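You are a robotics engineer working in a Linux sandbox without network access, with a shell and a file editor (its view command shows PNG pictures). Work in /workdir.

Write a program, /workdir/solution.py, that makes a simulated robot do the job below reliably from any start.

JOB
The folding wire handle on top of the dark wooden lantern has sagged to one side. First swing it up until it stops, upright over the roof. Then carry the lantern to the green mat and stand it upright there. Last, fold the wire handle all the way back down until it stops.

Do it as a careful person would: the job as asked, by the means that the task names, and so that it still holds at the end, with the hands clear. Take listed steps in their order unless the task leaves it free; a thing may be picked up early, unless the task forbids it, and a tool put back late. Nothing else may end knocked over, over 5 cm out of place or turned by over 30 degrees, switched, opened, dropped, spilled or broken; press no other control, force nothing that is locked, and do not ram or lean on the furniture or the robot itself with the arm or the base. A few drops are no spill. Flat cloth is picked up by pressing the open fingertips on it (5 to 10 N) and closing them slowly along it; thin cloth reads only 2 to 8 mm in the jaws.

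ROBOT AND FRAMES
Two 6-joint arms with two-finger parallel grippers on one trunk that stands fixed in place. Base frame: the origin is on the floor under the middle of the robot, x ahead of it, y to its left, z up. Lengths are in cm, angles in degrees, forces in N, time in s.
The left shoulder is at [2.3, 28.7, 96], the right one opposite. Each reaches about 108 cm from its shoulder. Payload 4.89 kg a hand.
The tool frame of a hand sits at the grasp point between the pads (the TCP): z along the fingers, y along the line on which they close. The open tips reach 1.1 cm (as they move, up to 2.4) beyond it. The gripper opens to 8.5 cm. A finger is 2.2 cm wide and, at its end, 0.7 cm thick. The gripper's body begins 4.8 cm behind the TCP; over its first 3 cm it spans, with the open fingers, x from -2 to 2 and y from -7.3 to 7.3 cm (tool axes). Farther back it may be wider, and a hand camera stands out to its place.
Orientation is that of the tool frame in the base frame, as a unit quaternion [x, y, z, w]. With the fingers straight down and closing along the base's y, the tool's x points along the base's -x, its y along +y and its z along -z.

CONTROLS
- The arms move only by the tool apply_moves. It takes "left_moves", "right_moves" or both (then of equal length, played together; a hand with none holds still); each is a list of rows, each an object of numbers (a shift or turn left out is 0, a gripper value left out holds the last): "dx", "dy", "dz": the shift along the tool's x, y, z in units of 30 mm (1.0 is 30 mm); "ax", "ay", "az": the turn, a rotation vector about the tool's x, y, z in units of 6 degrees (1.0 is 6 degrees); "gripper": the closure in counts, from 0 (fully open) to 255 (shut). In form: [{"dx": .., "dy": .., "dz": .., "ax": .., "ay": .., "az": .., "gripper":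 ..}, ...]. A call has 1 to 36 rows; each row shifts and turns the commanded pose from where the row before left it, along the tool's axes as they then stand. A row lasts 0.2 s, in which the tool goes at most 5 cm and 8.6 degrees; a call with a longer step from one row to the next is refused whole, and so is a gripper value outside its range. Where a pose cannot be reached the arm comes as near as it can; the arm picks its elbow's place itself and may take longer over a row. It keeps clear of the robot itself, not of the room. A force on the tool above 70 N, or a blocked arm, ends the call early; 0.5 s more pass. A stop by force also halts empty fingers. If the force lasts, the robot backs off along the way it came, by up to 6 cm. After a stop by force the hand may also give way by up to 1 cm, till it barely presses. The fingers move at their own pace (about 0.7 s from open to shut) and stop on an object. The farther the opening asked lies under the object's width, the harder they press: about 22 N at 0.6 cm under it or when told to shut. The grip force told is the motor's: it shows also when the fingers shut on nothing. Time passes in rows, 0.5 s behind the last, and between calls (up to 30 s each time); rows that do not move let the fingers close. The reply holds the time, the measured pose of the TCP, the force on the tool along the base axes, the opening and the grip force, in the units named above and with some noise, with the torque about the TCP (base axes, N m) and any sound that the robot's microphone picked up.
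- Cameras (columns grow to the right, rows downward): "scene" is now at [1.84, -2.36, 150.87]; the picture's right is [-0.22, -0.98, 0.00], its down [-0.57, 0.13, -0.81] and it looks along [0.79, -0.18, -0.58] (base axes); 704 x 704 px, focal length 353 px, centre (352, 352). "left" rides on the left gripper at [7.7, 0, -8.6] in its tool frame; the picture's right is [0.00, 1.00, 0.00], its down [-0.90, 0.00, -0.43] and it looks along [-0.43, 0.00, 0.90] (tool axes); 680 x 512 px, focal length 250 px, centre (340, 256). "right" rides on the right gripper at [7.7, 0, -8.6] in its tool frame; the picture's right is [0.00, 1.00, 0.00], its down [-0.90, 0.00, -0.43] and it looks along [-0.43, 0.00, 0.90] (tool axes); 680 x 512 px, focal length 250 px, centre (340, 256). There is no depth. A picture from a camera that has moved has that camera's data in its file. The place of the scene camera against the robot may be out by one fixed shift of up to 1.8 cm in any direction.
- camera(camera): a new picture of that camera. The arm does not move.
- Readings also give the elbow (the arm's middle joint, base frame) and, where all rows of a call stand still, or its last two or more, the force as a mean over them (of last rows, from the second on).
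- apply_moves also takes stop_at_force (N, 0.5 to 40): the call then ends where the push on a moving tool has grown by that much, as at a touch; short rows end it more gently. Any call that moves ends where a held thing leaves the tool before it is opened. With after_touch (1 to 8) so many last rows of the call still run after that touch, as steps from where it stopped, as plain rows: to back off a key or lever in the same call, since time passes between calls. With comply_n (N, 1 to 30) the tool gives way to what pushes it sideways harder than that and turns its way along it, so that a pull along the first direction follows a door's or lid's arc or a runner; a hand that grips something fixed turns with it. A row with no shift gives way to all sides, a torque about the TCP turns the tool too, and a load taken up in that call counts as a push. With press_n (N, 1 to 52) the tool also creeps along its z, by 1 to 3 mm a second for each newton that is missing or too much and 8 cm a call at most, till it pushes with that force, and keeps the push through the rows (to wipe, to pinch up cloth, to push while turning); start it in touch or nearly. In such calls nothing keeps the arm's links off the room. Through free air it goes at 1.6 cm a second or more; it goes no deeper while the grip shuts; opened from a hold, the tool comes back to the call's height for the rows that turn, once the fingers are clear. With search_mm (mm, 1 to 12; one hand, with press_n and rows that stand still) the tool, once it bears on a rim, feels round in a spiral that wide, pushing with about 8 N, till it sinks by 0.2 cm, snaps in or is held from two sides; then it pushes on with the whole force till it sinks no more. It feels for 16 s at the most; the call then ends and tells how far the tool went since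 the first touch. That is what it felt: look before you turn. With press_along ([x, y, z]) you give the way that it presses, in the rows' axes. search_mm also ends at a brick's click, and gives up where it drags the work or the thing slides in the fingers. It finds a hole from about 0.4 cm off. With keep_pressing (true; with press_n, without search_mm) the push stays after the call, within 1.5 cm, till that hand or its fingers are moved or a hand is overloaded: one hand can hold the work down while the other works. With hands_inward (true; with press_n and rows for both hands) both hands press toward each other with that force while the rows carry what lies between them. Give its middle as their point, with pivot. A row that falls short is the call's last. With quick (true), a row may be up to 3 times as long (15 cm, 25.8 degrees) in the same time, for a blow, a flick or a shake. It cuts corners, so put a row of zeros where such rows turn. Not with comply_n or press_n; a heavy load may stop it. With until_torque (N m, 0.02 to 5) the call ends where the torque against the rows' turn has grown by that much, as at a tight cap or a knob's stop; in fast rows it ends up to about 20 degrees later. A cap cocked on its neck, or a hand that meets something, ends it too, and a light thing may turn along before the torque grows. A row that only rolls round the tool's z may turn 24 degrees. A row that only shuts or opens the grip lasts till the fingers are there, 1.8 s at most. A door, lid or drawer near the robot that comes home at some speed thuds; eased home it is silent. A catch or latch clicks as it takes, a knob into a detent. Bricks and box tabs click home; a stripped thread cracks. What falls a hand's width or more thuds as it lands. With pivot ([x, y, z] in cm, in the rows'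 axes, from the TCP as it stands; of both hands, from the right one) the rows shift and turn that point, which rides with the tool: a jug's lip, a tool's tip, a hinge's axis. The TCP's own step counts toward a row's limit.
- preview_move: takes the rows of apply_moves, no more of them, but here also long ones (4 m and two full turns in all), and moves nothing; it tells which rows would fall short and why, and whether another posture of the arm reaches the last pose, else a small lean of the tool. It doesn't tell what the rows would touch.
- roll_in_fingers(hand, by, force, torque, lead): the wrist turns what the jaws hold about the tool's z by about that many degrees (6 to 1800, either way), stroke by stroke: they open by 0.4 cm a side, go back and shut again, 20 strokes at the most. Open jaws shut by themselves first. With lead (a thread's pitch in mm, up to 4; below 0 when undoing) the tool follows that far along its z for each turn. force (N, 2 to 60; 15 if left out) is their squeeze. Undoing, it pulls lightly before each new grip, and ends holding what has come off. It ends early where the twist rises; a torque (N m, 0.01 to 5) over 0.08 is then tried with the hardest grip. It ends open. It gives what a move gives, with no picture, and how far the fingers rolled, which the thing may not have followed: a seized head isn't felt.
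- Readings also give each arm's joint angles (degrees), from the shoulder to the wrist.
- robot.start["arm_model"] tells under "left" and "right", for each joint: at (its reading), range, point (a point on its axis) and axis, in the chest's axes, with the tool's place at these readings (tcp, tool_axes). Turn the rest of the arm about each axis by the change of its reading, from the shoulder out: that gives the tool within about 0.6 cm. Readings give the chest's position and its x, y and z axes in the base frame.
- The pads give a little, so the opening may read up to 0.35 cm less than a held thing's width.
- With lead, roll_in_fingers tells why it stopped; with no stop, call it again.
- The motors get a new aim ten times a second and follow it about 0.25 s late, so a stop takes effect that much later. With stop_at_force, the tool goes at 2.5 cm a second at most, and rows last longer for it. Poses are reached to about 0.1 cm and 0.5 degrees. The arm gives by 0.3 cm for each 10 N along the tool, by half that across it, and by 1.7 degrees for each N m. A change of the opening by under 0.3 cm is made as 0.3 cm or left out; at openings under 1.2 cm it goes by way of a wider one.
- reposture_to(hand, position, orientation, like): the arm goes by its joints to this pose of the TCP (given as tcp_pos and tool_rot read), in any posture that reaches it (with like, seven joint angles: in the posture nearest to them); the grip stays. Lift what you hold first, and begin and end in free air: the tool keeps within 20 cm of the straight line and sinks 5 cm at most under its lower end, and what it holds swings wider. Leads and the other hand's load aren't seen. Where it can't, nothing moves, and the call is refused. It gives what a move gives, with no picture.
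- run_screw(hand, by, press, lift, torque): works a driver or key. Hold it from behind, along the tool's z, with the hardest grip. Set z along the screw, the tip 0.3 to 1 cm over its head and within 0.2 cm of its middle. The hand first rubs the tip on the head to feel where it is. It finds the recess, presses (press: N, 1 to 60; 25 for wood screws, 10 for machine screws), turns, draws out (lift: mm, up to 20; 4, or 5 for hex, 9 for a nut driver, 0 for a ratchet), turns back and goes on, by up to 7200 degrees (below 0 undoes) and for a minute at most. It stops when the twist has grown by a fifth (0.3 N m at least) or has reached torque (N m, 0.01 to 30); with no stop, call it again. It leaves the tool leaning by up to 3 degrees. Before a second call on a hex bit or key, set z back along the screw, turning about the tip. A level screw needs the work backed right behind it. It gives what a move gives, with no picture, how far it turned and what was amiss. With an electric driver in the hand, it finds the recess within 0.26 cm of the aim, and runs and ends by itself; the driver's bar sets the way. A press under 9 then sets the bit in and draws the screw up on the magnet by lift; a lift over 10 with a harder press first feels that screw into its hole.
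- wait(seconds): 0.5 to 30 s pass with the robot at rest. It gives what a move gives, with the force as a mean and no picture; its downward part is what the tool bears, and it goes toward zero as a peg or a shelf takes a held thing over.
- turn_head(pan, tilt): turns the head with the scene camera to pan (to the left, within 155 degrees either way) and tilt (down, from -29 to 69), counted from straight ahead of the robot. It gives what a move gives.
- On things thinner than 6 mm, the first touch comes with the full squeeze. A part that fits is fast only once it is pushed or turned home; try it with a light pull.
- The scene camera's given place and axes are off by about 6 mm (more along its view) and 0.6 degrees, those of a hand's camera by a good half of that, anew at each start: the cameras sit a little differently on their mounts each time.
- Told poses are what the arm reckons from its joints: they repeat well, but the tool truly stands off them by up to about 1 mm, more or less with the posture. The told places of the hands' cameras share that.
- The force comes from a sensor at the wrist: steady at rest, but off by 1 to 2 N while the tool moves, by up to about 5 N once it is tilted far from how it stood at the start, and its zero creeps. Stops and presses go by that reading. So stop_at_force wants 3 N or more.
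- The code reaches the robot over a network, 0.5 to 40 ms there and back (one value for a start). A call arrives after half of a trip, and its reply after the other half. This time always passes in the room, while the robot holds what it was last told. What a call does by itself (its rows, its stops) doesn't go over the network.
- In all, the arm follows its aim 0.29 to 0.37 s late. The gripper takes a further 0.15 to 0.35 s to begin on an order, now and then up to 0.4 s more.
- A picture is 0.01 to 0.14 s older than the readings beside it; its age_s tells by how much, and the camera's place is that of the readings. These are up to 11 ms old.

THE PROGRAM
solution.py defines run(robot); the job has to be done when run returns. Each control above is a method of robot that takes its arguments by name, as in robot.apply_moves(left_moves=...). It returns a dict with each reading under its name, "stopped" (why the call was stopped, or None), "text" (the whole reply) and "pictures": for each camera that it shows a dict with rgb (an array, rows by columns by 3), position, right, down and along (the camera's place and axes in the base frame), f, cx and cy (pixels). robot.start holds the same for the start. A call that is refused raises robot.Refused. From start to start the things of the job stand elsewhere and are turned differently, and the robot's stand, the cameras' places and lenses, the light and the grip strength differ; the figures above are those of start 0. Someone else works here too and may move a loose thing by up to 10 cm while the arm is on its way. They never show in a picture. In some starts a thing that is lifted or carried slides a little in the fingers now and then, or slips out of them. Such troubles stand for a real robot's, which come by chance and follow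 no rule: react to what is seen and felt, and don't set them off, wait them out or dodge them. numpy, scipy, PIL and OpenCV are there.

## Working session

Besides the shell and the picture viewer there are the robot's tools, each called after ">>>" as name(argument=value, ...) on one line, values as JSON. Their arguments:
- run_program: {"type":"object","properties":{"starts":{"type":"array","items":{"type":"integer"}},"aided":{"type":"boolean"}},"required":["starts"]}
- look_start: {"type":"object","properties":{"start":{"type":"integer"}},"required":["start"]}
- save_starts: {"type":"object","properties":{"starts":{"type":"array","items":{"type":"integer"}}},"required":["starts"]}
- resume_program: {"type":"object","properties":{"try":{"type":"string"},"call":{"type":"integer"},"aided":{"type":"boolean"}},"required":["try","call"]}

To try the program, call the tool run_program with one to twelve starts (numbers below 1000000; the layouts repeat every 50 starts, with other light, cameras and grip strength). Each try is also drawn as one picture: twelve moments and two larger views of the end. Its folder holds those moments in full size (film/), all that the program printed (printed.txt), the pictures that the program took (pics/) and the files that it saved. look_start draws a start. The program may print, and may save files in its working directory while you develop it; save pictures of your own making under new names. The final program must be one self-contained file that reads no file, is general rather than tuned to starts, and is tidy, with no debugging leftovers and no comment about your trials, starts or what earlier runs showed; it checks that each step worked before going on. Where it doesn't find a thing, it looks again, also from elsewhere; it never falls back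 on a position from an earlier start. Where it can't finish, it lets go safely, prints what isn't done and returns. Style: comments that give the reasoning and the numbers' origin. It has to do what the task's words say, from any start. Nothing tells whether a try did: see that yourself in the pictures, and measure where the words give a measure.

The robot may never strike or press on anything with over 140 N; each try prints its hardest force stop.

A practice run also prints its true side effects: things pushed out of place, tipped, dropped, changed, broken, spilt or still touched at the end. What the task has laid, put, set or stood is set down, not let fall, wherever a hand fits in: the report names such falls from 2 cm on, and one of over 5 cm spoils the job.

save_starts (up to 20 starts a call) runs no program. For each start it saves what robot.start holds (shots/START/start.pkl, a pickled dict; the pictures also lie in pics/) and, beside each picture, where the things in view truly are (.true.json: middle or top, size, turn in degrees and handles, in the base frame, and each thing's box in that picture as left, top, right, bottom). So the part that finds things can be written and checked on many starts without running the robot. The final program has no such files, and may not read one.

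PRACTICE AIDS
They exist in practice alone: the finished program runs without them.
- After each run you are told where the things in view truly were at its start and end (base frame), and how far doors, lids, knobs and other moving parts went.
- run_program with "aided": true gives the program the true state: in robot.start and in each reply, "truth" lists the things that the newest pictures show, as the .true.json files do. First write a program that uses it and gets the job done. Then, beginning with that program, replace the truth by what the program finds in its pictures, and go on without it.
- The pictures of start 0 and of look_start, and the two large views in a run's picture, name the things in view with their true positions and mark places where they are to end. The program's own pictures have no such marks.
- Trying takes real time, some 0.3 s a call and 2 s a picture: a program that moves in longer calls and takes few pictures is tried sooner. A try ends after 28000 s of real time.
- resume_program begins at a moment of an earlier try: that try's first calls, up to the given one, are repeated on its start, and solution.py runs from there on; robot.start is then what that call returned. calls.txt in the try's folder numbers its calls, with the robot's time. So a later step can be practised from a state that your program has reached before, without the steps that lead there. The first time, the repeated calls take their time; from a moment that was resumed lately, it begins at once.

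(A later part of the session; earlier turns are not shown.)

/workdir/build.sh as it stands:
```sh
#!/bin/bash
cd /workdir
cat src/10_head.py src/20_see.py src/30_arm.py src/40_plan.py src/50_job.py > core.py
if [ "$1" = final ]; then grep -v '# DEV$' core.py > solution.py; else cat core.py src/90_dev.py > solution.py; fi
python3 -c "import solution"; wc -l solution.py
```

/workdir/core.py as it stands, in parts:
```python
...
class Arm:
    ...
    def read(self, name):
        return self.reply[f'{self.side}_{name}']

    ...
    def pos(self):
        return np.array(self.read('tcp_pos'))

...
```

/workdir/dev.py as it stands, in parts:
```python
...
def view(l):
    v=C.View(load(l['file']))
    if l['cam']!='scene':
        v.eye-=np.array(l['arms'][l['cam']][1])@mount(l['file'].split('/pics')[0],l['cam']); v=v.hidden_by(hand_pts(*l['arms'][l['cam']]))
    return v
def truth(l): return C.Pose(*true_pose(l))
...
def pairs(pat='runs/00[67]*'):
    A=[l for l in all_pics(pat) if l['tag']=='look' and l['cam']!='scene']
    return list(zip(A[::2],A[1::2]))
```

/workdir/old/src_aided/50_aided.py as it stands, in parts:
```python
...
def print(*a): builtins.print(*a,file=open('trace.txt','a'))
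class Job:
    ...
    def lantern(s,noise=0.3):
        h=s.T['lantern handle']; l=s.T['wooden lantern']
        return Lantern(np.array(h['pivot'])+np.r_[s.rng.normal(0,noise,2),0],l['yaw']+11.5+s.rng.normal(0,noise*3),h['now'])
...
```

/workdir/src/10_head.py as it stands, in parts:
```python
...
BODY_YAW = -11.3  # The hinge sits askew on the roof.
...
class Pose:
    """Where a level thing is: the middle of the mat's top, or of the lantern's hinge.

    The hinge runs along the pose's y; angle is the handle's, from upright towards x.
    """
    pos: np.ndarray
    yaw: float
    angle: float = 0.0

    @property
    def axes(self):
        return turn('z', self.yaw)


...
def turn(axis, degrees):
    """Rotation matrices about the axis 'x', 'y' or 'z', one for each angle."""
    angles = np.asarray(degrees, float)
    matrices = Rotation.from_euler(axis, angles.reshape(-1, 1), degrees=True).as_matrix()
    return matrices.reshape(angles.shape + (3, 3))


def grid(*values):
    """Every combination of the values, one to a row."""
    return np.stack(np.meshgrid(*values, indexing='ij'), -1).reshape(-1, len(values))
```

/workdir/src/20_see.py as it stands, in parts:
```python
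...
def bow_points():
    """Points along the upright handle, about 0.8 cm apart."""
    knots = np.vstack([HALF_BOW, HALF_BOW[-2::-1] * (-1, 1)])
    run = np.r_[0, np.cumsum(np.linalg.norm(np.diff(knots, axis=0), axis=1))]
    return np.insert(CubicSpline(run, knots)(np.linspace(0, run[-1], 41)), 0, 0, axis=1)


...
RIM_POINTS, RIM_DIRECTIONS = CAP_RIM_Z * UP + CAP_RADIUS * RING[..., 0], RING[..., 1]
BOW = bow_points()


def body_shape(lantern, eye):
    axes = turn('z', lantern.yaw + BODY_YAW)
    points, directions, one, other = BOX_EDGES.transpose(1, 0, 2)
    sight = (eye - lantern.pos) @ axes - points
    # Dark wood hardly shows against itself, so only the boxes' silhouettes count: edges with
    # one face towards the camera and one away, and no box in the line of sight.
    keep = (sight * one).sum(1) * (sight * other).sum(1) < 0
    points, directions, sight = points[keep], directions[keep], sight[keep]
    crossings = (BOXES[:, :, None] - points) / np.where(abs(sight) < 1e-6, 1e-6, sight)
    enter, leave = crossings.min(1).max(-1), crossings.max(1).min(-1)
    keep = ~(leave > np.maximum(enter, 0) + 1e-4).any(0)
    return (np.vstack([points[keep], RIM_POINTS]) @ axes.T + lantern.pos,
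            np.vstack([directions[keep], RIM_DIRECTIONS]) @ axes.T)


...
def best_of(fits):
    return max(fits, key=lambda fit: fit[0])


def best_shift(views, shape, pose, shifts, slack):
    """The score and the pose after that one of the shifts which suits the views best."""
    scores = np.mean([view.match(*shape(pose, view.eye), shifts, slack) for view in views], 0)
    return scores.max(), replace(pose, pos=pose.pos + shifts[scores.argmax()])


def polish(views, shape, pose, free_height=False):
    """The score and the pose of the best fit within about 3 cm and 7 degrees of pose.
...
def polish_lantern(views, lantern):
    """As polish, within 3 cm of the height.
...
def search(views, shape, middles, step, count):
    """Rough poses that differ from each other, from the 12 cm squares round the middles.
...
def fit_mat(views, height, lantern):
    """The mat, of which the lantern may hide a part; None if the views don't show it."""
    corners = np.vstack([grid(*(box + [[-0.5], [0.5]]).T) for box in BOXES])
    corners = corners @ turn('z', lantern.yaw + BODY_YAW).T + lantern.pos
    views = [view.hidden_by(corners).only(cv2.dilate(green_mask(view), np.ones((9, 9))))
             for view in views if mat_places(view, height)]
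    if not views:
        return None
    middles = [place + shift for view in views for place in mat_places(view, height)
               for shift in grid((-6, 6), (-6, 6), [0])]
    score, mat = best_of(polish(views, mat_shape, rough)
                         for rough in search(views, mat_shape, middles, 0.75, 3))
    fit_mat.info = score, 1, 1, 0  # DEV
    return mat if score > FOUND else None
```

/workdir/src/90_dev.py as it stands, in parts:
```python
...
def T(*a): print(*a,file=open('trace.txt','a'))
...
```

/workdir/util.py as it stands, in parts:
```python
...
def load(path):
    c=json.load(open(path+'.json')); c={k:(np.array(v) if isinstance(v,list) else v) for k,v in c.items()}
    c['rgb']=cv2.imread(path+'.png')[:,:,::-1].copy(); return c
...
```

```bash
cd /workdir && cat dev.py raw.py src/90_dev.py src/95_inject.py summ.py; ls runs | tail -40; ls runs/017_start165 runs/017_start165/pics | head -80
```

```text
import util, numpy as np, cv2, json, time, sys, glob
from util import load, true_pose, all_pics, run_pics, save, tile
from dataclasses import replace
import core as C
np.set_printoptions(precision=2,suppress=True,linewidth=160)
cv2.setNumThreads(1)
def hand_pts(pos,rot,w):
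    return np.array(pos)+np.array([(x,s*y,z) for s in(-1,1) for x,y,z in ((1.5,w/2+1.1,2.6),(2.2,w/2+4,-3),(2.2,8,-6),(-2,8,-8))])@np.array(rot).T
import os,pickle
CAL=pickle.load(open('cal2.pkl','rb')) if os.path.exists('cal2.pkl') else {}
def mount(run,cam):
    if (run,cam) not in CAL:
        S=0
        for l in [l for l in run_pics(run) if l['cam']==cam and l['arms'][cam][2]>8.4][:5]:
            pos,rot,w=l['arms'][cam]; rot=np.array(rot)
            S=S+C.View(load(l['file'])).match(C.FINGER_POINTS@rot.T+pos,C.FINGER_DIRECTIONS@rot.T,C.MOUNT_ERRORS@rot.T,.07)
        CAL[run,cam]=C.MOUNT_ERRORS[S.argmax()].copy(); pickle.dump(CAL,open('cal2.tmp%d'%os.getpid(),'wb')); os.replace('cal2.tmp%d'%os.getpid(),'cal2.pkl')
    return CAL[run,cam]
def view(l):
    v=C.View(load(l['file']))
    if l['cam']!='scene':
        v.eye-=np.array(l['arms'][l['cam']][1])@mount(l['file'].split('/pics')[0],l['cam']); v=v.hidden_by(hand_pts(*l['arms'][l['cam']]))
    return v
def truth(l): return C.Pose(*true_pose(l))
def draw(v,L,scale=2,size=150,shapes=None):
    im=(255*(v.rgb/255.)**.65).astype(np.uint8); im[v.clear==0,2]=150
    im=cv2.resize(im,None,fx=scale,fy=scale,interpolation=cv2.INTER_CUBIC)
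    for part,col in zip(shapes or (C.body_shape,C.handle_shape),((0,255,255),(255,0,255))):
        for p in (v.pixels(part(L,v.eye)[0])+.5)*scale-.5: cv2.circle(im,(int(p[0]*8),int(p[1]*8)),8,col,-1,cv2.LINE_AA,3)
    c=v.pixels(L.pos-2*C.UP)*scale
    return cv2.getRectSubPix(im,(int(2*size*scale),int(2*size*scale)),(float(c[0]),float(c[1])))
def pairs(pat='runs/00[67]*'):
    A=[l for l in all_pics(pat) if l['tag']=='look' and l['cam']!='scene']
    return list(zip(A[::2],A[1::2]))
from dev import *
CAM=np.array([[0,1,0],[-.9,0,-.43],[-.43,0,.9]]).T; CAM=CAM/np.linalg.norm(CAM,axis=0)
def tool(v):
    rot=v.axes@CAM.T; return v.eye-rot@C.HAND_CAMERA,rot
M={}
def rawview(run,name,w):
    cam=name.split('_')[1]
    if (run,cam) not in M:
        v=C.View(load(f'{run}/pics/000_{cam}')); pos,rot=tool(v)
        M[run,cam]=C.MOUNT_ERRORS[(v.match(C.FINGER_POINTS@rot.T+pos,C.FINGER_DIRECTIONS@rot.T,C.MOUNT_ERRORS@rot.T,.07)-.01*(C.MOUNT_ERRORS**2).sum(1)).argmax()]
    v=C.View(load(f'{run}/pics/{name}')); pos,rot=tool(v); v.eye-=rot@M[run,cam]
    return v.hidden_by(hand_pts(pos,rot,w))
if __name__=='__main__':
    run='runs/014_start31'; T=[]
    for a,b,c in (('077_left','079_left','084_right'),('089_left','092_left','097_right'),('102_left','104_left','109_right')):
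        vs=[rawview(run,a,8.5),rawview(run,b,8.5)]; h=rawview(run,c,3)
        L=C.fit_lantern(vs,np.array([74,0,93.4])); print(L,C.fit_lantern.info)
        C.track_lantern(h,L); s,P=C.track_lantern.info; print('  ',s,P,np.linalg.norm(P.pos-L.pos))
        if not T: T=[draw(vs[0],L),draw(vs[1],L),draw(h,L),draw(h,P)]
    print(M); cv2.imwrite('pics/f31b.png',np.vstack([np.hstack(T[:2]),np.hstack(T[2:])])[...,::-1])


# ==== DEV tracing
import json
np.set_printoptions(precision=2,suppress=True,legacy='1.25')
def T(*a): print(*a,file=open('trace.txt','a'))
_S=dict(truth={},t=0,log=[],job=None,tag='')
def _tr():
    t=_S['truth']; h=t.get('lantern handle'); l=t.get('wooden lantern',{}); m=t.get('table mat',{}); c=t.get('candle stub',{})
    return '' if not h else f"| {h['pivot']} yaw {l.get('yaw',0)+11.3:.0f} a {h['now']} tilt {l.get('tilt')} mat {m.get('top',m.get('centre'))} candle {c.get('tilt')}"
def _p(p): return None if p is None else f"{p.pos} yaw {(p.yaw+180)%360-180:.1f} a {p.angle}"
class _Robot:
    def __init__(s,r): s.r=r; s.start=r.start; s.Refused=r.Refused
    def __getattr__(s,n):
        def f(**k):
            r=getattr(s.r,n)(**k); fresh={t['name']:t for t in r.get('truth',[])}; _S['truth'].update(fresh); _S['t']=r.get('time',_S['t'])
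            if r.get('stopped'): T('   STOP',r['stopped'][:100],_tr())
            for line in r['text'].split('\n'):
                if 'sound' in line or 'heard' in line or 'short' in line: T('   TEXT',line[:160])
            if n=='camera':
                _S['log'].append(dict(cam=k['camera'],tag=_S['tag'],truth={a:b for a,b in _S['truth'].items() if a in('lantern handle','wooden lantern','table mat')},fresh=list(fresh),arms={a.side:(a.pos.tolist(),a.rot.tolist(),a.read('grip_width')) for a in _S['job'].arms})); json.dump(_S['log'],open('log.json','w'))
            return r
        return f
def _wrap(owner,name,after=None,tag=None):
    f=owner[name] if isinstance(owner,dict) else getattr(owner,name)
    def g(*a,**k):
        if tag: _S['tag']=tag
        if a and isinstance(a[0],Job): _S['job']=a[0]
        g.info=None; r=f(*a,**k)
        if after: T(f"{_S['t']:.0f}",name,after(r,g.info,*a),_tr())
        return r
    owner.__setitem__(name,g) if isinstance(owner,dict) else setattr(owner,name,g)
_G=globals()
_wrap(_G,'fit_lantern',lambda r,i,*a:(_p(r),np.array(i)))
_wrap(_G,'track_lantern',lambda r,i,*a:(_p(i[1]),round(float(i[0]),2),r is not None))
_wrap(_G,'fit_mat',lambda r,i,*a:(_p(r),i and round(float(i[0]),2)))
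_wrap(_G,'lantern_places',lambda r,i,*a:[(round(float(s),2),p.pos[:2]) for s,p in i[:4]])
_wrap(_G,'plan_swing',lambda r,i,*a:i); _wrap(_G,'plan_carry',lambda r,i,*a:i)
_wrap(Arm,'feel',lambda r,i,a:(r,a.read('grip_width')))
_wrap(Job,'observe',tag='look'); _wrap(Job,'take_handle',lambda r,i,j,a,*_:(r,a.read('grip_width')),'hover')
_wrap(Job,'bear',lambda r,i,j,a,*_:(r is not None,a.read('grip_width')),'over'); _wrap(Job,'let_go',lambda *a:'')
_run=run
def run(robot): _run(_Robot(robot)); T('END',_S['t'])


# ==== DEV fault injection (tests of the recovery code only)
_MODE={72.9:'drop_edge',77.6:'drop_edge',71.9:'drop_edge',77.3:'drop_edge',85.2:'drop_edge',86.6:'drop_edge',81.3:'drop_edge',74.9:'blind'}
def _mode(j):
    if 'mode' not in _S: _S['mode']=_MODE.get([t for t in j.robot.start['truth'] if t['name']=='lantern handle'][0]['pivot'][0]); _S['n']={}
    return _S['mode']
def _count(k): _S['n'][k]=_S['n'].get(k,0)+1; return _S['n'][k]
_sw,_ca,_be=Job.swing,Job.carry,Job.bear
def _off(j,d): T('INJECT lantern off',d); j.lantern=replace(j.lantern,pos=j.lantern.pos+d)
def _swing(j,goal):
    m=_mode(j); first=_count(('swing',goal==0))==1
    if first and m=='lantern': _off(j,(-6,7,0))
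    if first and m=='lantern2': _off(j,(2,-2,0))
    if first and m=='lantern3': _off(j,(9,0,0))
    _sw(j,goal)
def _carry(j):
    m=_mode(j); first=_count('carry')==1
    if first and m=='lantern': _off(j,(7,7,0))
    if first and m=='lantern2': _off(j,(0,4.5,0))
    if first and m=='lantern3': _off(j,(8,5,0))
    if first and m in('mat','mat2'): T('INJECT mat off'); j.mat=replace(j.mat,pos=j.mat.pos+((6,7,0) if m=='mat' else (5,-8,0)))
    _ca(j)
def _bear(j,arm,way,lantern,length):
    m=_mode(j)
    if _count('bear')==1 and m in('drop','drop_edge','down_edge'):
        k=3 if m=='drop' else int(np.argmin([abs(p[1]-j.mat.pos[1]-np.random.default_rng(len(way)+int(way[0][0])).uniform(15,21)) for p in way]))+1
        lantern=_be(j,arm,way[:k],lantern,length); T('INJECT',m)
        if m=='down_edge' or lantern is None: return None
        arm.set_grip(AJAR); arm.set_grip(SHUT)
        return _be(j,arm,way[k:],lantern,length)
    return _be(j,arm,way,lantern,length)
Job.swing,Job.carry,Job.bear=_swing,_carry,_bear
def _tl0(v,e):
    sc,l=polish_lantern([v],e); T(f"{_S['t']:.0f} track_lantern",(_p(l),round(float(sc),2),bool(sc>FOUND)),_tr()); return l if sc>FOUND else None
def track_lantern(v,e): return None if _S.get('mode')=='blind' else _tl0(v,e)
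import sys,glob,re,os,numpy as np
for d in sorted(glob.glob('runs/'+sys.argv[1]+'*'),key=lambda d:(d[:8],int(d.split('start')[1]))):
    L=open(d+'/trace.txt').read().split('\n')
    f=lambda k:[l for l in L if k in l]
    fl=[[float(x) for x in re.search(r'array\(\[(.*?)\]',l).group(1).split(',')] for l in f(' fit_lantern') if '(None' not in l]
    tr=[float(re.search(r"', (-?[\d.]+), (True|False)",l).group(1)) for l in f(' track_lantern')]
    mats=[float(m.group(1)) for l in f(' fit_mat') if (m:=re.search(r", ([\d.]+)\)",l))]
    F=[np.linalg.norm([float(x) for x in re.search(r'array\(\[(.*?)\]',l).group(1).split(',')]) for l in f(' feel')]
    seq=''
    for l in L:
        if 'plan_swing' in l: seq+='S'
        if 'plan_carry' in l: seq+='C'
        if 'take_handle (False' in l: seq+='!t'
        if 'bear (False' in l: seq+='!b'
        if 'fit_lantern (None' in l: seq+='?l'
        if 'fit_mat (None' in l: seq+='?m'
        if 'STOP' in l: seq+='#'
        if 'lantern_places' in l: seq+='h'
    ang=[m.group(1) for l in f(' let_go') if (m:=re.search(r'\|.* a (-?[\d.]+)',l))]
    print(d[5:],seq,'wire %.2f body %.2f track %.2f mat %.2f Fmax %.0f'%(min(x[0] for x in fl),min(min(x[1:]) for x in fl),min(tr or [0]),min(mats),max(F)),' '.join(ang),open(d+'/printed.txt').read()[:200] if os.path.exists(d+'/printed.txt') else '')
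011_start106
011_start62
011_start67
011_start68
012_start104
012_start108
012_start114
012_start116
012_start67
012_start68
013_start100
013_start101
013_start103
013_start104
013_start110
013_start112
013_start119
013_start68
014_start20
014_start21
014_start22
014_start23
014_start24
014_start25
014_start26
014_start27
014_start28
014_start29
014_start30
014_start31
015_start31
016_start31
017_start150
017_start156
017_start157
017_start159
017_start160
017_start163
017_start165
017_start167
runs/017_start165:
calls.txt
film
film.png
log.json
pics
printed.txt
solution.py
trace.txt

runs/017_start165/pics:
000_left.json
000_left.png
000_right.json
000_right.png
000_scene.json
000_scene.png
005_scene.json
005_scene.png
007_left.json
007_left.png
010_left.json
010_left.png
014_left.json
014_left.png
045_left.json
045_left.png
047_left.json
047_left.png
053_right.json
053_right.png
058_right.json
058_right.png
060_right.json
060_right.png
063_right.json
063_right.png
065_right.json
065_right.png
068_right.json
068_right.png
070_right.json
070_right.png
073_right.json
073_right.png
075_right.json
075_right.png
077_right.json
077_right.png
080_right.json
080_right.png
090_right.json
090_right.png
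092_right.json
092_right.png
094_right.json
094_right.png
097_right.json
097_right.png
100_scene.json
100_scene.png
102_right.json
102_right.png
104_right.json
104_right.png
107_right.json
107_right.png
109_right.json
109_right.png
111_right.json
111_right.png
114_right.json
114_right.png
116_right.json
116_right.png
118_right.json
118_right.png
122_scene.json
122_scene.png
124_right.json
```

```bash
cd /workdir && cat t21.py t20.py; cat runs/017_start165/printed.txt | tail -60
```

```text
from core import *
import json,pickle
tiles=[]
for s in range(20):
    TT=json.load(open(f'shots/{s}/pics/000_scene.true.json'))['things']
    T={t['name']:t for t in TT}
    st=pickle.load(open(f'shots/{s}/start.pkl','rb')); v=View(st['pictures']['scene'])
    L=np.array(T['lantern handle']['pivot']); m=np.array(T['table mat']['top']); L[2]=m[2]
    inward=max(L[0]-m[0],0); bend=L+(-inward,np.clip(m[1]-L[1],-inward,inward),0)
    xs,ys=np.arange(125,62,-1/3.),np.arange(60,-60,-1/3.)
    tab=grid(xs,ys,[75]).reshape(len(xs),len(ys),3)
    im=v.sample(v.rgb,tab); im=(255*(im/255.)**.7).astype(np.uint8)
    P=lambda p:(int((60-p[1])*3),int((125-p[0])*3))
    cv2.line(im,P(L),P(bend),(255,0,255)); cv2.line(im,P(bend),P(m),(255,0,255))
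    for p in (L,bend,m): cv2.circle(im,P(p),27,(255,0,255))
    cv2.putText(im,str(s),(3,180),0,.6,(255,255,255),2); tiles.append(im)
cv2.imwrite('pics/routes.png',np.vstack([np.hstack(tiles[i:i+4]) for i in range(0,20,4)])[...,::-1])
import core
from core import *
import pickle,sys
np.set_printoptions(precision=1,suppress=True,legacy='1.25')
class R: pass
r=R(); r.start=pickle.load(open('shots/0/start.pkl','rb'))
arms=[Arm(r,'left'),Arm(r,'right')]
M=int(sys.argv[1])
core.LEANS=np.arange(-M,M+1,5.); core.GRIPS=np.meshgrid(core.LEANS,core.LEANS,(0.,180.),indexing='ij')
f=lambda i:' '.join(x if isinstance(x,str) else str(np.round(x,1)) for x in i)
for y in (5,25):
  for yaw in (0,30,60,-30,-60,90):
    last=None
    for x in range(92,112,2):
        try: plan_swing(arms,Pose(np.r_[x,y,93.1],yaw,88.),0); last=(x,f(plan_swing.info))
        except GiveUp: break
    print(y,yaw,last)
Stopped: the standing lantern is not to be seen. Not done: stand the lantern on the mat; fold the handle down.
```

```bash
cd /workdir && cat util.py; cut -c1-260 runs/017_start165/trace.txt | tail -32; python3 - <<'E'
import json
L=json.load(open('runs/017_start165/log.json'))
print(json.dumps(L[16]['truth'],indent=0)[:1500])
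E
```

```text
import numpy as np, cv2, json
def load(path):
    c=json.load(open(path+'.json')); c={k:(np.array(v) if isinstance(v,list) else v) for k,v in c.items()}
    c['rgb']=cv2.imread(path+'.png')[:,:,::-1].copy(); return c
def proj(c,P):
    d=np.asarray(P,float)-c['position']; z=d@c['along']
    return np.stack([c['cx']+c['f']*(d@c['right'])/z,c['cy']+c['f']*(d@c['down'])/z],-1)
def rect(c,o,u,v,ur,vr,res,off=0.5):
    U,V=np.meshgrid(np.arange(ur[0],ur[1],res),np.arange(vr[0],vr[1],res))
    P=o+U[...,None]*u+V[...,None]*v
    px=(proj(c,P)-off).astype(np.float32)
    return cv2.remap(c['rgb'],px[...,0],px[...,1],cv2.INTER_CUBIC)
def grid(im,ur,vr,res):
    im=im.copy()
    for a in range(int(np.ceil(ur[0])),int(ur[1])+1):
        for b in range(int(np.ceil(vr[0])),int(vr[1])+1):
            cv2.circle(im,(int(round((a-ur[0])/res)),int(round((b-vr[0])/res))),1,(255,0,0) if a%5==0 and b%5==0 else (0,255,255),-1)
    return im
def save(n,im): cv2.imwrite('pics/'+n+'.png',im[:,:,::-1] if im.ndim==3 else im)
def tile(ims,n):
    ims=list(ims)
    while len(ims)%n: ims.append(np.zeros_like(ims[0]))
    return np.vstack([np.hstack(ims[i:i+n]) for i in range(0,len(ims),n)])
import glob,os
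def run_pics(d):
    fs=[f[:-5] for f in sorted(glob.glob(d+'/pics/*.json')) if not os.path.basename(f).startswith('000_')]
    log=json.load(open(d+'/log.json')) if os.path.exists(d+'/log.json') else [dict(cam=f.split('_')[-1],tag='') for f in fs]
    assert len(fs)==len(log),(d,len(fs),len(log))
    for f,l in zip(fs,log): l['file']=f
    return log
def Rz(a): a=np.radians(a); return np.array([[np.cos(a),-np.sin(a),0],[np.sin(a),np.cos(a),0],[0,0,1]])
def true_pose(l):
    h=l['truth']['lantern handle']; a=h['axis']
    return np.array(h['pivot']), np.degrees(np.arctan2(a[1],a[0]))-90, h['now']
def all_pics(pat='runs/00[67]*'):
    return [dict(l,run=d) for d in sorted(glob.glob(pat)) for l in run_pics(d)]
90 track_lantern ('[77.25 22.1  93.3 ] yaw -160.5 a 0.0', 0.83, True) | [77.3, 22.0, 93.2] yaw -161 a -0.2 tilt 0 mat [78.0, -25.0, 75.6] candle 0
92 track_lantern ('[78.66 22.6  95.55] yaw -161.7 a 0.0', 0.69, True) | [78.7, 22.5, 95.5] yaw -162 a 7.0 tilt 1 mat [78.0, -25.0, 75.6] candle 1
95 track_lantern ('[77.39 18.13 95.67] yaw -161.4 a 0.0', 0.71, True) | [77.5, 18.1, 95.5] yaw -162 a 7.4 tilt 1 mat [78.0, -25.0, 75.6] candle 1
98 track_lantern ('[77.39 14.32 95.65] yaw -161.4 a 0.0', 0.72, True) | [77.5, 14.3, 95.4] yaw -162 a 7.4 tilt 1 mat [78.0, -25.0, 75.6] candle 1
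101 track_lantern ('[77.55 10.39 95.46] yaw -161.1 a 0.0', 0.67, True) | [77.5, 10.3, 95.4] yaw -162 a 7.4 tilt 1 mat [78.0, -25.0, 75.6] candle 1
104 track_lantern ('[77.5   6.58 95.43] yaw -160.8 a 0.0', 0.7, True) | [77.5, 6.5, 95.5] yaw -162 a 7.4 tilt 1 mat [78.0, -25.0, 75.6] candle 1
107 track_lantern ('[77.59  2.65 95.63] yaw -160.8 a 0.0', 0.66, True) | [77.6, 2.6, 95.7] yaw -162 a 7.5 tilt 1 mat [78.0, -25.0, 75.3] candle 1
110 track_lantern ('[77.65 -1.17 95.75] yaw -161.1 a 0.0', 0.7, True) | [77.7, -1.2, 95.7] yaw -162 a 7.5 tilt 1 mat [78.0, -25.0, 75.3] candle 1
112 track_lantern ('[77.56 -5.11 95.62] yaw -161.1 a 0.0', 0.66, True) | [77.6, -5.2, 95.5] yaw -162 a 7.6 tilt 1 mat [78.0, -25.0, 75.3] candle 1
115 track_lantern ('[77.8  -9.01 95.74] yaw -161.1 a 0.0', 0.71, True) | [77.9, -9.1, 95.5] yaw -162 a 7.6 tilt 1 mat [78.0, -25.0, 75.3] candle 1
115 bear (True, 0.44) | [77.9, -9.1, 95.5] yaw -162 a 7.6 tilt 1 mat [78.0, -25.0, 75.3] candle 1
INJECT drop_edge
123 bear (False, 0.0) | [76.3, -7.4, 93.6] yaw -167 a -10.2 tilt 4 mat [78.0, -25.0, 75.3] candle 4
128 let_go  | [76.3, -7.4, 93.6] yaw -167 a -10.2 tilt 4 mat [78.0, -25.0, 75.3] candle 4
136 fit_lantern (None, array([0.23, 0.42, 0.53], dtype=float32)) | [76.3, -7.4, 93.6] yaw -167 a -10.2 tilt 4 mat [78.0, -25.0, 75.3] candle 4
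142 fit_lantern (None, array([0.24, 0.53, 0.51], dtype=float32)) | [76.3, -7.4, 93.6] yaw -167 a -10.2 tilt 4 mat [78.0, -25.0, 75.6] candle 4
149 lantern_places [(0.52, array([76. , -8.6])), (0.46, array([76.8 , -8.95])), (0.34, array([75.95, -7.35])), (0.32, array([75.9, -7.2]))] | [76.3, -7.4, 93.6] yaw -167 a -10.2 tilt 4 mat [78.0, -25.0, 75.6] candle 4
156 fit_lantern (None, array([0.29, 0.4 , 0.53], dtype=float32)) | [76.3, -7.4, 93.6] yaw -167 a -10.2 tilt 4 mat [78.0, -25.0, 75.3] candle 4
163 fit_lantern (None, array([0.27, 0.54, 0.51], dtype=float32)) | [76.3, -7.4, 93.6] yaw -167 a -10.2 tilt 4 mat [78.0, -25.0, 75.6] candle 4
169 fit_lantern (None, array([0.29, 0.41, 0.57], dtype=float32)) | [76.3, -7.4, 93.6] yaw -167 a -10.2 tilt 4 mat [78.0, -25.0, 75.3] candle 4
176 fit_lantern (None, array([0.22, 0.52, 0.54], dtype=float32)) | [76.3, -7.4, 93.6] yaw -167 a -10.2 tilt 4 mat [78.0, -25.0, 75.6] candle 4
183 lantern_places [(0.52, array([75.95, -8.65])), (0.43, array([76.45, -9.05])), (0.38, array([ 68.45, -51.35])), (0.35, array([ 59.75, -37.55]))] | [76.3, -7.4, 93.6] yaw -167 a -10.2 tilt 4 mat [78.0, -25.0, 75.6] candle 4
191 fit_lantern (None, array([0.29, 0.42, 0.52], dtype=float32)) | [76.3, -7.4, 93.6] yaw -167 a -10.2 tilt 4 mat [78.0, -25.0, 75.3] candle 4
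197 fit_lantern (None, array([0.27, 0.54, 0.51], dtype=float32)) | [76.3, -7.4, 93.6] yaw -167 a -10.2 tilt 4 mat [78.0, -25.0, 75.6] candle 4
203 fit_lantern (None, array([0.27, 0.41, 0.55], dtype=float32)) | [76.3, -7.4, 93.6] yaw -167 a -10.2 tilt 4 mat [78.0, -25.0, 75.3] candle 4
210 fit_lantern (None, array([0.24, 0.54, 0.53], dtype=float32)) | [76.3, -7.4, 93.6] yaw -167 a -10.2 tilt 4 mat [78.0, -25.0, 75.6] candle 4
217 lantern_places [(0.51, array([76.15, -8.65])), (0.45, array([76.6 , -9.05])), (0.39, array([68.65, 53.65])), (0.38, array([68.7, 54.1]))] | [76.3, -7.4, 93.6] yaw -167 a -10.2 tilt 4 mat [78.0, -25.0, 75.6] candle 4
225 fit_lantern (None, array([0.31, 0.41, 0.53], dtype=float32)) | [76.3, -7.4, 93.6] yaw -167 a -10.2 tilt 4 mat [78.0, -25.0, 75.3] candle 4
232 fit_lantern (None, array([0.27, 0.54, 0.5 ], dtype=float32)) | [76.3, -7.4, 93.6] yaw -167 a -10.2 tilt 4 mat [78.0, -25.0, 75.6] candle 4
238 fit_lantern (None, array([0.26, 0.41, 0.56], dtype=float32)) | [76.3, -7.4, 93.6] yaw -167 a -10.2 tilt 4 mat [78.0, -25.0, 75.3] candle 4
244 fit_lantern (None, array([0.23, 0.55, 0.5 ], dtype=float32)) | [76.3, -7.4, 93.6] yaw -167 a -10.2 tilt 4 mat [78.0, -25.0, 75.6] candle 4
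END 250.3
{
"lantern handle": {
"name": "lantern handle",
"centre": [
77.1,
-9.4,
102.5
],
"handles": [
[
76.6,
-9.7,
107.7
]
],
"moves": "turns",
"axis": [
0.32,
-0.95,
-0.01
],
"pivot": [
77.9,
-9.1,
95.5
],
"now": 7.6,
"shut_open": [
0.0,
88.0
]
},
"wooden lantern": {
"name": "wooden lantern",
"centre": [
77.8,
-9.4,
88.0
],
"size": [
12.9,
15.2,
21.2
],
"yaw": -173.0,
"tilt": 1,
"foot_top_z": [
77.2,
98.8
]
},
"table mat": {
"name": "table mat",
"centre": [
78.0,
-25.0,
75.3
],
"size": [
29.0,
21.5,
0.6
],
"yaw": -90.0,
"tilt": 0,
"foot_top_z": [
75.0,
75.6
]
}
}
```

```bash
cd /workdir && cp -r src old/src_before_tilt && python3 - <<'E'
import re
p='src/10_head.py'; s=open(p).read()
s=s.replace('''    """Where a level thing is: the middle of the mat's top, or of the lantern's hinge.

    The hinge runs along the pose's y; angle is the handle's, from upright towards x.
    """
    pos: np.ndarray
    yaw: float
    angle: float = 0.0

    @property
    def axes(self):
        return turn('z', self.yaw)
''','''    """Where a thing is: the middle of the mat's top, or of the lantern's hinge.

    The hinge runs along the pose's y; angle is the handle's, from upright towards x.
    tilt is the rotation vector that takes the thing out of the level.
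    """
    pos: np.ndarray
    yaw: float
    angle: float = 0.0
    tilt: tuple = (0.0, 0.0, 0.0)

    @property
    def axes(self):
        return Rotation.from_rotvec(self.tilt, degrees=True).as_matrix() @ turn('z', self.yaw)
''')
open(p,'w').write(s)
p='src/20_see.py'; s=open(p).read()
s=s.replace("    axes = turn('z', lantern.yaw + BODY_YAW)\n","    axes = lantern.axes @ BODY_AXES\n")
s=s.replace("BOW = bow_points()\n","BOW = bow_points()\nBODY_AXES = turn('z', BODY_YAW)\n")
s=s.replace("corners @ turn('z', lantern.yaw + BODY_YAW).T + lantern.pos","corners @ (lantern.axes @ BODY_AXES).T + lantern.pos")
open(p,'w').write(s)
E
./build.sh
cat > t22.py <<'E'
from dev import *
import pickle
TILTS=[tuple(t) for t in 3.5*C.turn('z',np.arange(0,360,45))[...,0]]
def wire(views,L):
    play=C.grid(*[(-0.1,0,0.1)]*3)
    sc=lambda shape,pose:[C.best_shift([v],shape,pose,play,.05)[0] for v in views]
    s,L=C.best_of((np.mean(sc(C.handle_shape,p)),p) for p in [replace(L,angle=a) for a in np.arange(-88.,89)])
    return s,L,min(sc(C.body_shape,L))
def top(L): return L.pos+C.HANDLE_LENGTH*(L.axes@C.turn('y',L.angle))[:,2]
P=[p for pat in sys.argv[3:] for p in pairs(pat)]
k,n=map(int,sys.argv[1:3])
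P=[p for p in P if (p[1]['truth']['wooden lantern']['tilt']>=2)==(os.environ.get('TILT')=='1')]
for a,b in P[k::n]:
    vs=[view(a),view(b)]; T=truth(b); H=np.array(b['truth']['lantern handle']['handles'][0])
    t0=time.time()
    _,L=C.best_of(C.polish(vs,C.body_shape,replace(r,yaw=r.yaw+h),True) for r in C.search(vs,C.body_shape,np.r_[T.pos[:2]+(1.3,-2.1),93.4]+C.NEARBY,1,3) for h in (0,180))
    s0,L0=C.polish_lantern(vs,L); t1=time.time()
    s1,L1=C.best_of(C.polish(vs,C.body_shape,replace(L0,yaw=L0.yaw+h,tilt=t),True) for t in TILTS for h in (0,180))
    s2,L2=C.polish_lantern(vs,L1); t2=time.time()
    out=f"{a['file'][5:]:32s} tilt {b['truth']['wooden lantern']['tilt']} a {T.angle:5.1f}"
    for s,L in ((s0,L0),(s1,L1),(s2,L2)):
        w,L,mb=wire(vs,L)
        out+=f" | b {s:.2f} {mb:.2f} w {w:.2f} piv {np.linalg.norm(L.pos-T.pos):.1f} top {np.linalg.norm(top(L)-H):.1f} yaw {(L.yaw-T.yaw+90)%360-90:4.0f} da {L.angle-T.angle:4.0f}"
    print(out,np.array(L1.tilt[:2]),'%.1f %.1f'%(t1-t0,t2-t1),flush=True)
E
export OMP_NUM_THREADS=1 OPENBLAS_NUM_THREADS=1
TILT=1 python3 t22.py 0 2 'runs/017*' runs/010_start63 runs/010_start105 > o1.txt 2>&1 &
TILT=1 python3 t22.py 1 2 'runs/017*' runs/010_start63 runs/010_start105 > o2.txt 2>&1; wait; sort o1.txt o2.txt
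```

```text
895 solution.py
010_start105/pics/076_right      tilt 4 a -88.0 | b 0.46 0.40 w 0.58 piv 0.2 top 0.4 yaw    1 da    3 | b 0.60 0.57 w 0.62 piv 0.2 top 0.1 yaw    0 da    0 | b 0.60 0.57 w 0.62 piv 0.2 top 0.1 yaw    0 da    0 [-3.5  0. ] 1.6 1.8
010_start105/pics/106_left       tilt 4 a  -6.3 | b 0.54 0.53 w 0.84 piv 0.2 top 0.4 yaw    1 da    4 | b 0.66 0.63 w 0.84 piv 0.2 top 0.4 yaw   -0 da    1 | b 0.67 0.63 w 0.84 piv 0.2 top 0.4 yaw   -0 da    1 [-3.5  0. ] 1.7 1.6
010_start63/pics/076_right       tilt 3 a  14.5 | b 0.45 0.44 w 0.71 piv 0.1 top 0.1 yaw    1 da   -2 | b 0.55 0.54 w 0.70 piv 0.2 top 0.2 yaw    0 da    2 | b 0.55 0.54 w 0.70 piv 0.2 top 0.2 yaw    0 da    2 [-3.5  0. ] 1.7 1.9
010_start63/pics/099_right       tilt 3 a   2.9 | b 0.48 0.46 w 0.67 piv 0.1 top 0.2 yaw    1 da   -2 | b 0.57 0.53 w 0.68 piv 0.2 top 0.3 yaw   -1 da    2 | b 0.57 0.53 w 0.68 piv 0.2 top 0.3 yaw   -1 da    2 [-3.5  0. ] 1.7 1.9
010_start63/pics/123_right       tilt 3 a  10.8 | b 0.46 0.44 w 0.72 piv 0.2 top 0.3 yaw    1 da   -2 | b 0.51 0.49 w 0.71 piv 0.2 top 0.2 yaw   -0 da    2 | b 0.51 0.49 w 0.71 piv 0.2 top 0.2 yaw   -0 da    2 [-3.5  0. ] 1.7 1.8
010_start63/pics/141_left        tilt 3 a   2.5 | b 0.52 0.47 w 0.84 piv 0.3 top 0.3 yaw    1 da   -2 | b 0.61 0.54 w 0.82 piv 0.2 top 0.2 yaw   -0 da    0 | b 0.61 0.54 w 0.82 piv 0.2 top 0.2 yaw   -0 da    0 [-3.5  0. ] 2.0 1.9
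017_start150/pics/079_right      tilt 3 a  -2.6 | b 0.43 0.42 w 0.67 piv 0.1 top 0.3 yaw    2 da   -2 | b 0.58 0.59 w 0.67 piv 0.2 top 0.2 yaw   -0 da    1 | b 0.59 0.59 w 0.68 piv 0.2 top 0.2 yaw   -0 da    1 [-3.5  0. ] 1.8 1.8
017_start150/pics/097_right      tilt 3 a   2.2 | b 0.47 0.46 w 0.74 piv 0.1 top 0.3 yaw    1 da   -3 | b 0.60 0.59 w 0.76 piv 0.2 top 0.2 yaw    0 da   -0 | b 0.60 0.59 w 0.76 piv 0.2 top 0.2 yaw    0 da   -0 [-3.5  0. ] 1.6 1.5
017_start156/pics/088_right      tilt 3 a  -4.5 | b 0.47 0.46 w 0.66 piv 0.1 top 0.2 yaw    0 da   -2 | b 0.60 0.56 w 0.68 piv 0.1 top 0.3 yaw   -1 da    2 | b 0.60 0.56 w 0.68 piv 0.1 top 0.3 yaw   -1 da    2 [-3.5  0. ] 1.8 1.8
017_start156/pics/106_right      tilt 3 a   2.3 | b 0.48 0.48 w 0.70 piv 0.1 top 0.3 yaw    1 da   -1 | b 0.58 0.55 w 0.72 piv 0.1 top 0.3 yaw   -1 da    2 | b 0.58 0.54 w 0.72 piv 0.2 top 0.3 yaw   -1 da    2 [-3.5  0. ] 1.6 1.6
017_start156/pics/128_right      tilt 2 a   8.2 | b 0.49 0.48 w 0.73 piv 0.1 top 0.2 yaw   -0 da   -2 | b 0.55 0.52 w 0.73 piv 0.2 top 0.3 yaw   -1 da    2 | b 0.55 0.52 w 0.73 piv 0.2 top 0.3 yaw   -1 da    2 [-3.5  0. ] 1.9 1.9
017_start156/pics/145_right      tilt 2 a   2.1 | b 0.48 0.47 w 0.69 piv 0.2 top 0.4 yaw    1 da   -1 | b 0.54 0.52 w 0.70 piv 0.2 top 0.3 yaw   -1 da    2 | b 0.54 0.52 w 0.70 piv 0.2 top 0.3 yaw   -1 da    2 [-3.5  0. ] 1.6 1.6
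017_start157/pics/088_right      tilt 4 a  -2.5 | b 0.43 0.42 w 0.18 piv 1.1 top 11.4 yaw  180 da  -46 | b 0.65 0.64 w 0.68 piv 0.2 top 0.3 yaw   -0 da   -0 | b 0.65 0.64 w 0.68 piv 0.2 top 0.3 yaw   -0 da   -0 [-3.5  0. ] 1.7 1.8
017_start157/pics/092_right      tilt 4 a  -2.5 | b 0.43 0.42 w 0.21 piv 1.2 top 12.7 yaw  180 da  -52 | b 0.62 0.63 w 0.66 piv 0.3 top 0.4 yaw   -0 da   -0 | b 0.62 0.63 w 0.66 piv 0.3 top 0.4 yaw   -0 da   -0 [-3.5  0. ] 1.5 1.5
017_start157/pics/100_left       tilt 4 a  -2.5 | b 0.43 0.42 w 0.39 piv 0.9 top 1.4 yaw  181 da    8 | b 0.66 0.64 w 0.78 piv 0.2 top 0.3 yaw   -0 da    0 | b 0.66 0.64 w 0.78 piv 0.2 top 0.3 yaw   -0 da    0 [-3.5  0. ] 1.7 1.7
017_start157/pics/118_left       tilt 4 a   4.8 | b 0.44 0.43 w 0.48 piv 0.8 top 1.2 yaw  180 da   -5 | b 0.65 0.65 w 0.77 piv 0.2 top 0.1 yaw   -1 da   -1 | b 0.65 0.65 w 0.77 piv 0.1 top 0.3 yaw   -1 da    0 [-3.5  0. ] 1.5 1.5
017_start159/pics/082_right      tilt 2 a  11.6 | b 0.33 0.28 w 0.12 piv 1.0 top 13.2 yaw  269 da   47 | b 0.34 0.32 w 0.20 piv 1.1 top 11.2 yaw   89 da  -59 | b 0.34 0.32 w 0.20 piv 1.1 top 11.2 yaw   89 da  -59 [-2.47 -2.47] 1.7 1.7
017_start159/pics/087_right      tilt 2 a  11.6 | b 0.48 0.45 w 0.74 piv 0.3 top 0.7 yaw   -0 da   -3 | b 0.49 0.52 w 0.77 piv 0.2 top 0.2 yaw   -1 da    0 | b 0.49 0.52 w 0.77 piv 0.2 top 0.2 yaw   -1 da    0 [-3.5  0. ] 1.5 1.6
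017_start159/pics/109_left       tilt 2 a  -0.1 | b 0.52 0.50 w 0.89 piv 0.1 top 0.5 yaw    1 da   -3 | b 0.53 0.55 w 0.89 piv 0.1 top 0.4 yaw   -1 da    1 | b 0.53 0.55 w 0.89 piv 0.1 top 0.4 yaw   -1 da    1 [-3.5  0. ] 1.8 1.9
017_start160/pics/079_left       tilt 3 a  11.9 | b 0.43 0.35 w 0.74 piv 0.2 top 0.7 yaw   -0 da    2 | b 0.52 0.48 w 0.82 piv 0.1 top 0.3 yaw   -1 da   -1 | b 0.52 0.48 w 0.82 piv 0.1 top 0.3 yaw   -1 da   -1 [-3.5  0. ] 1.5 1.6
017_start160/pics/100_left       tilt 3 a  -0.8 | b 0.46 0.40 w 0.75 piv 0.1 top 0.7 yaw    1 da   -0 | b 0.54 0.48 w 0.86 piv 0.1 top 0.1 yaw   -1 da   -2 | b 0.54 0.48 w 0.86 piv 0.1 top 0.1 yaw   -1 da   -2 [-2.47  2.47] 1.8 1.7
017_start165/pics/090_right      tilt 4 a -10.2 | b 0.46 0.42 w 0.22 piv 1.1 top 2.2 yaw  182 da   17 | b 0.60 0.58 w 0.69 piv 0.2 top 0.5 yaw    1 da    1 | b 0.60 0.58 w 0.69 piv 0.2 top 0.5 yaw    1 da    1 [-3.5  0. ] 1.7 1.7
017_start165/pics/094_right      tilt 4 a -10.2 | b 0.52 0.52 w 0.24 piv 1.2 top 7.9 yaw  182 da  -13 | b 0.65 0.65 w 0.79 piv 0.2 top 0.4 yaw    0 da    0 | b 0.66 0.66 w 0.80 piv 0.2 top 0.3 yaw    1 da    0 [-3.5  0. ] 1.7 1.6
017_start165/pics/102_right      tilt 4 a -10.2 | b 0.46 0.40 w 0.29 piv 1.1 top 2.7 yaw  181 da   14 | b 0.62 0.59 w 0.77 piv 0.1 top 0.3 yaw    0 da    0 | b 0.62 0.59 w 0.77 piv 0.1 top 0.3 yaw    0 da    0 [-3.5  0. ] 1.7 1.7
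017_start165/pics/107_right      tilt 4 a -10.2 | b 0.52 0.51 w 0.27 piv 1.1 top 15.8 yaw  181 da  -57 | b 0.65 0.63 w 0.76 piv 0.2 top 0.4 yaw    0 da    0 | b 0.65 0.63 w 0.76 piv 0.2 top 0.4 yaw    0 da    0 [-3.5  0. ] 1.6 1.6
017_start165/pics/111_right      tilt 4 a -10.2 | b 0.49 0.41 w 0.29 piv 1.1 top 2.7 yaw  181 da   14 | b 0.65 0.60 w 0.77 piv 0.1 top 0.3 yaw    0 da    0 | b 0.65 0.60 w 0.77 piv 0.1 top 0.3 yaw    0 da    0 [-3.5  0. ] 1.7 1.7
017_start165/pics/116_right      tilt 4 a -10.2 | b 0.53 0.52 w 0.22 piv 1.1 top 3.2 yaw  181 da   11 | b 0.65 0.65 w 0.76 piv 0.2 top 0.4 yaw    0 da    0 | b 0.65 0.65 w 0.76 piv 0.2 top 0.4 yaw    0 da    0 [-3.5  0. ] 1.5 1.5
017_start165/pics/124_right      tilt 4 a -10.2 | b 0.47 0.42 w 0.29 piv 1.1 top 2.9 yaw  181 da   13 | b 0.63 0.60 w 0.77 piv 0.1 top 0.3 yaw    1 da    0 | b 0.63 0.60 w 0.77 piv 0.1 top 0.3 yaw    1 da    0 [-3.5  0. ] 1.6 1.7
017_start165/pics/129_right      tilt 4 a -10.2 | b 0.52 0.51 w 0.27 piv 1.1 top 15.8 yaw  181 da  -57 | b 0.65 0.62 w 0.76 piv 0.2 top 0.3 yaw    0 da    0 | b 0.65 0.61 w 0.76 piv 0.2 top 0.3 yaw    0 da    0 [-3.5  0. ] 1.5 1.6
017_start165/pics/133_right      tilt 4 a -10.2 | b 0.48 0.41 w 0.27 piv 1.1 top 2.8 yaw  182 da   13 | b 0.64 0.60 w 0.78 piv 0.1 top 0.5 yaw    0 da    1 | b 0.64 0.60 w 0.78 piv 0.1 top 0.5 yaw    0 da    1 [-3.5  0. ] 1.6 1.7
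017_start165/pics/138_right      tilt 4 a -10.2 | b 0.53 0.53 w 0.24 piv 1.1 top 3.3 yaw  181 da   10 | b 0.66 0.66 w 0.75 piv 0.2 top 0.4 yaw    1 da    0 | b 0.66 0.66 w 0.75 piv 0.2 top 0.4 yaw    1 da    0 [-3.5  0. ] 1.7 1.6
017_start165/pics/145_right      tilt 4 a -10.2 | b 0.47 0.41 w 0.31 piv 1.1 top 2.8 yaw  181 da   14 | b 0.63 0.59 w 0.78 piv 0.1 top 0.3 yaw    0 da    0 | b 0.63 0.59 w 0.78 piv 0.1 top 0.3 yaw    0 da    0 [-3.5  0. ] 1.7 1.8
017_start165/pics/149_right      tilt 4 a -10.2 | b 0.52 0.50 w 0.27 piv 1.1 top 15.7 yaw  181 da  -56 | b 0.65 0.65 w 0.75 piv 0.2 top 0.3 yaw    0 da   -1 | b 0.65 0.65 w 0.75 piv 0.2 top 0.3 yaw    0 da   -1 [-3.5  0. ] 1.6 1.6
017_start165/pics/154_right      tilt 4 a -10.2 | b 0.48 0.41 w 0.26 piv 1.1 top 2.7 yaw  181 da   14 | b 0.65 0.60 w 0.74 piv 0.1 top 0.5 yaw    0 da    1 | b 0.65 0.60 w 0.74 piv 0.1 top 0.5 yaw    0 da    1 [-3.5  0. ] 1.8 1.8
017_start165/pics/158_right      tilt 4 a -10.2 | b 0.52 0.50 w 0.23 piv 1.1 top 3.1 yaw  181 da   11 | b 0.64 0.63 w 0.77 piv 0.2 top 0.3 yaw    1 da    0 | b 0.64 0.63 w 0.77 piv 0.2 top 0.3 yaw    1 da    0 [-3.5  0. ] 1.5 1.6
017_start167/pics/085_left       tilt 2 a -26.6 | b 0.54 0.48 w 0.80 piv 0.2 top 0.5 yaw   -0 da    1 | b 0.59 0.49 w 0.84 piv 0.1 top 0.2 yaw   -1 da   -0 | b 0.59 0.49 w 0.84 piv 0.1 top 0.2 yaw   -1 da   -0 [-3.5  0. ] 1.5 1.4
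017_start167/pics/108_left       tilt 2 a  -2.1 | b 0.46 0.40 w 0.73 piv 0.1 top 0.4 yaw   -0 da    2 | b 0.53 0.50 w 0.70 piv 0.1 top 0.2 yaw   -1 da   -1 | b 0.53 0.50 w 0.70 piv 0.1 top 0.2 yaw   -1 da   -1 [-3.5  0. ] 1.7 1.6
```

```bash
cd /workdir && export OMP_NUM_THREADS=1 OPENBLAS_NUM_THREADS=1
sed -e 's/s2,L2=C.polish_lantern(vs,L1); //' -e 's/,(s2,L2))/)/' -e "s/print(out,/print('%.3f'%(s1-s0),out,/" t22.py > t23.py
timeout 560 python3 t23.py 0 2 'runs/01[0-3]*' 'runs/017*' > o1.txt 2>&1 &
timeout 560 python3 t23.py 1 2 'runs/01[0-3]*' 'runs/017*'  > o2.txt 2>&1; wait; cat o1.txt o2.txt | wc -l; sort -g o1.txt o2.txt | tail -14; sort -g o1.txt o2.txt | awk '{a[NR]=$1} END{print a[1],a[int(NR/4)],a[int(NR/2)],a[int(NR*3/4)],a[NR]}'
```

```text
170
-0.079 011_start67/pics/037_left        tilt 0 a  -5.4 | b 0.58 0.56 w 0.73 piv 0.4 top 0.3 yaw   -0 da    0 | b 0.50 0.43 w 0.67 piv 0.4 top 0.7 yaw   -1 da   -4 [-3.5  0. ] 1.8 1.0
-0.078 012_start108/pics/131_right      tilt 0 a  88.0 | b 0.62 0.57 w 0.58 piv 0.2 top 0.2 yaw    1 da    0 | b 0.54 0.48 w 0.58 piv 0.2 top 0.3 yaw    0 da   -2 [-2.47  2.47] 2.1 1.2
-0.078 017_start150/pics/007_left       tilt 0 a  88.0 | b 0.59 0.58 w 0.65 piv 0.2 top 0.2 yaw    1 da    0 | b 0.51 0.51 w 0.39 piv 0.8 top 0.8 yaw  180 da -176 [0.  3.5] 2.1 1.1
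-0.069 011_start67/pics/007_left        tilt 0 a  88.0 | b 0.58 0.59 w 0.62 piv 0.4 top 0.3 yaw   -0 da    0 | b 0.51 0.49 w 0.62 piv 0.4 top 0.4 yaw   -1 da   -3 [-2.47  2.47] 1.8 1.1
-0.067 011_start67/pics/057_left        tilt 0 a  -1.5 | b 0.57 0.54 w 0.79 piv 0.4 top 0.2 yaw    0 da    0 | b 0.50 0.42 w 0.72 piv 0.4 top 0.6 yaw   -1 da   -2 [-3.5  0. ] 1.9 1.0
-0.066 012_start67/pics/007_left        tilt 0 a  88.0 | b 0.58 0.57 w 0.60 piv 0.3 top 0.3 yaw   -0 da    0 | b 0.51 0.49 w 0.62 piv 0.4 top 0.4 yaw   -1 da   -3 [-2.47  2.47] 2.0 1.1
-0.062 012_start67/pics/134_right       tilt 0 a  88.0 | b 0.54 0.52 w 0.58 piv 0.3 top 0.4 yaw   -0 da    0 | b 0.48 0.44 w 0.59 piv 0.3 top 0.4 yaw   -0 da   -3 [-2.47  2.47] 2.1 1.0
-0.060 013_start68/pics/094_left        tilt 0 a   0.3 | b 0.52 0.55 w 0.80 piv 0.3 top 0.3 yaw   -1 da   -0 | b 0.46 0.47 w 0.76 piv 0.5 top 0.6 yaw    1 da   -4 [3.5 0. ] 1.9 1.1
-0.057 011_start67/pics/144_right       tilt 0 a  88.0 | b 0.53 0.52 w 0.55 piv 0.3 top 0.3 yaw    0 da    0 | b 0.47 0.44 w 0.55 piv 0.3 top 0.5 yaw   -1 da   -3 [-2.47  2.47] 1.8 0.9
-0.055 012_start67/pics/042_left        tilt 0 a  -1.2 | b 0.55 0.54 w 0.77 piv 0.3 top 0.3 yaw   -0 da    0 | b 0.49 0.41 w 0.71 piv 0.4 top 0.6 yaw   -1 da   -3 [-3.5  0. ] 2.0 1.0
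-0.053 011_start68/pics/061_left        tilt 0 a   4.9 | b 0.50 0.55 w 0.81 piv 0.4 top 0.4 yaw    0 da    0 | b 0.45 0.45 w 0.77 piv 0.5 top 0.6 yaw    1 da   -4 [3.5 0. ] 2.0 1.0
-0.052 012_start67/pics/099_right       tilt 0 a  -2.1 | b 0.53 0.51 w 0.81 piv 0.3 top 0.4 yaw    0 da   -1 | b 0.48 0.42 w 0.75 piv 0.3 top 0.9 yaw    1 da    2 [2.47 2.47] 2.0 1.1
-0.050 011_start67/pics/114_right       tilt 0 a  -1.4 | b 0.54 0.52 w 0.79 piv 0.3 top 0.4 yaw    0 da   -1 | b 0.49 0.44 w 0.75 piv 0.4 top 0.9 yaw    1 da    2 [2.47 2.47] 1.9 1.0
-0.042 013_start68/pics/074_left        tilt 0 a  15.6 | b 0.50 0.52 w 0.75 piv 0.4 top 0.6 yaw    0 da   -2 | b 0.45 0.44 w 0.69 piv 0.4 top 0.8 yaw    1 da   -6 [3.5 0. ] 2.0 1.1
-0.213 -0.158 -0.131 -0.107 -0.042
```

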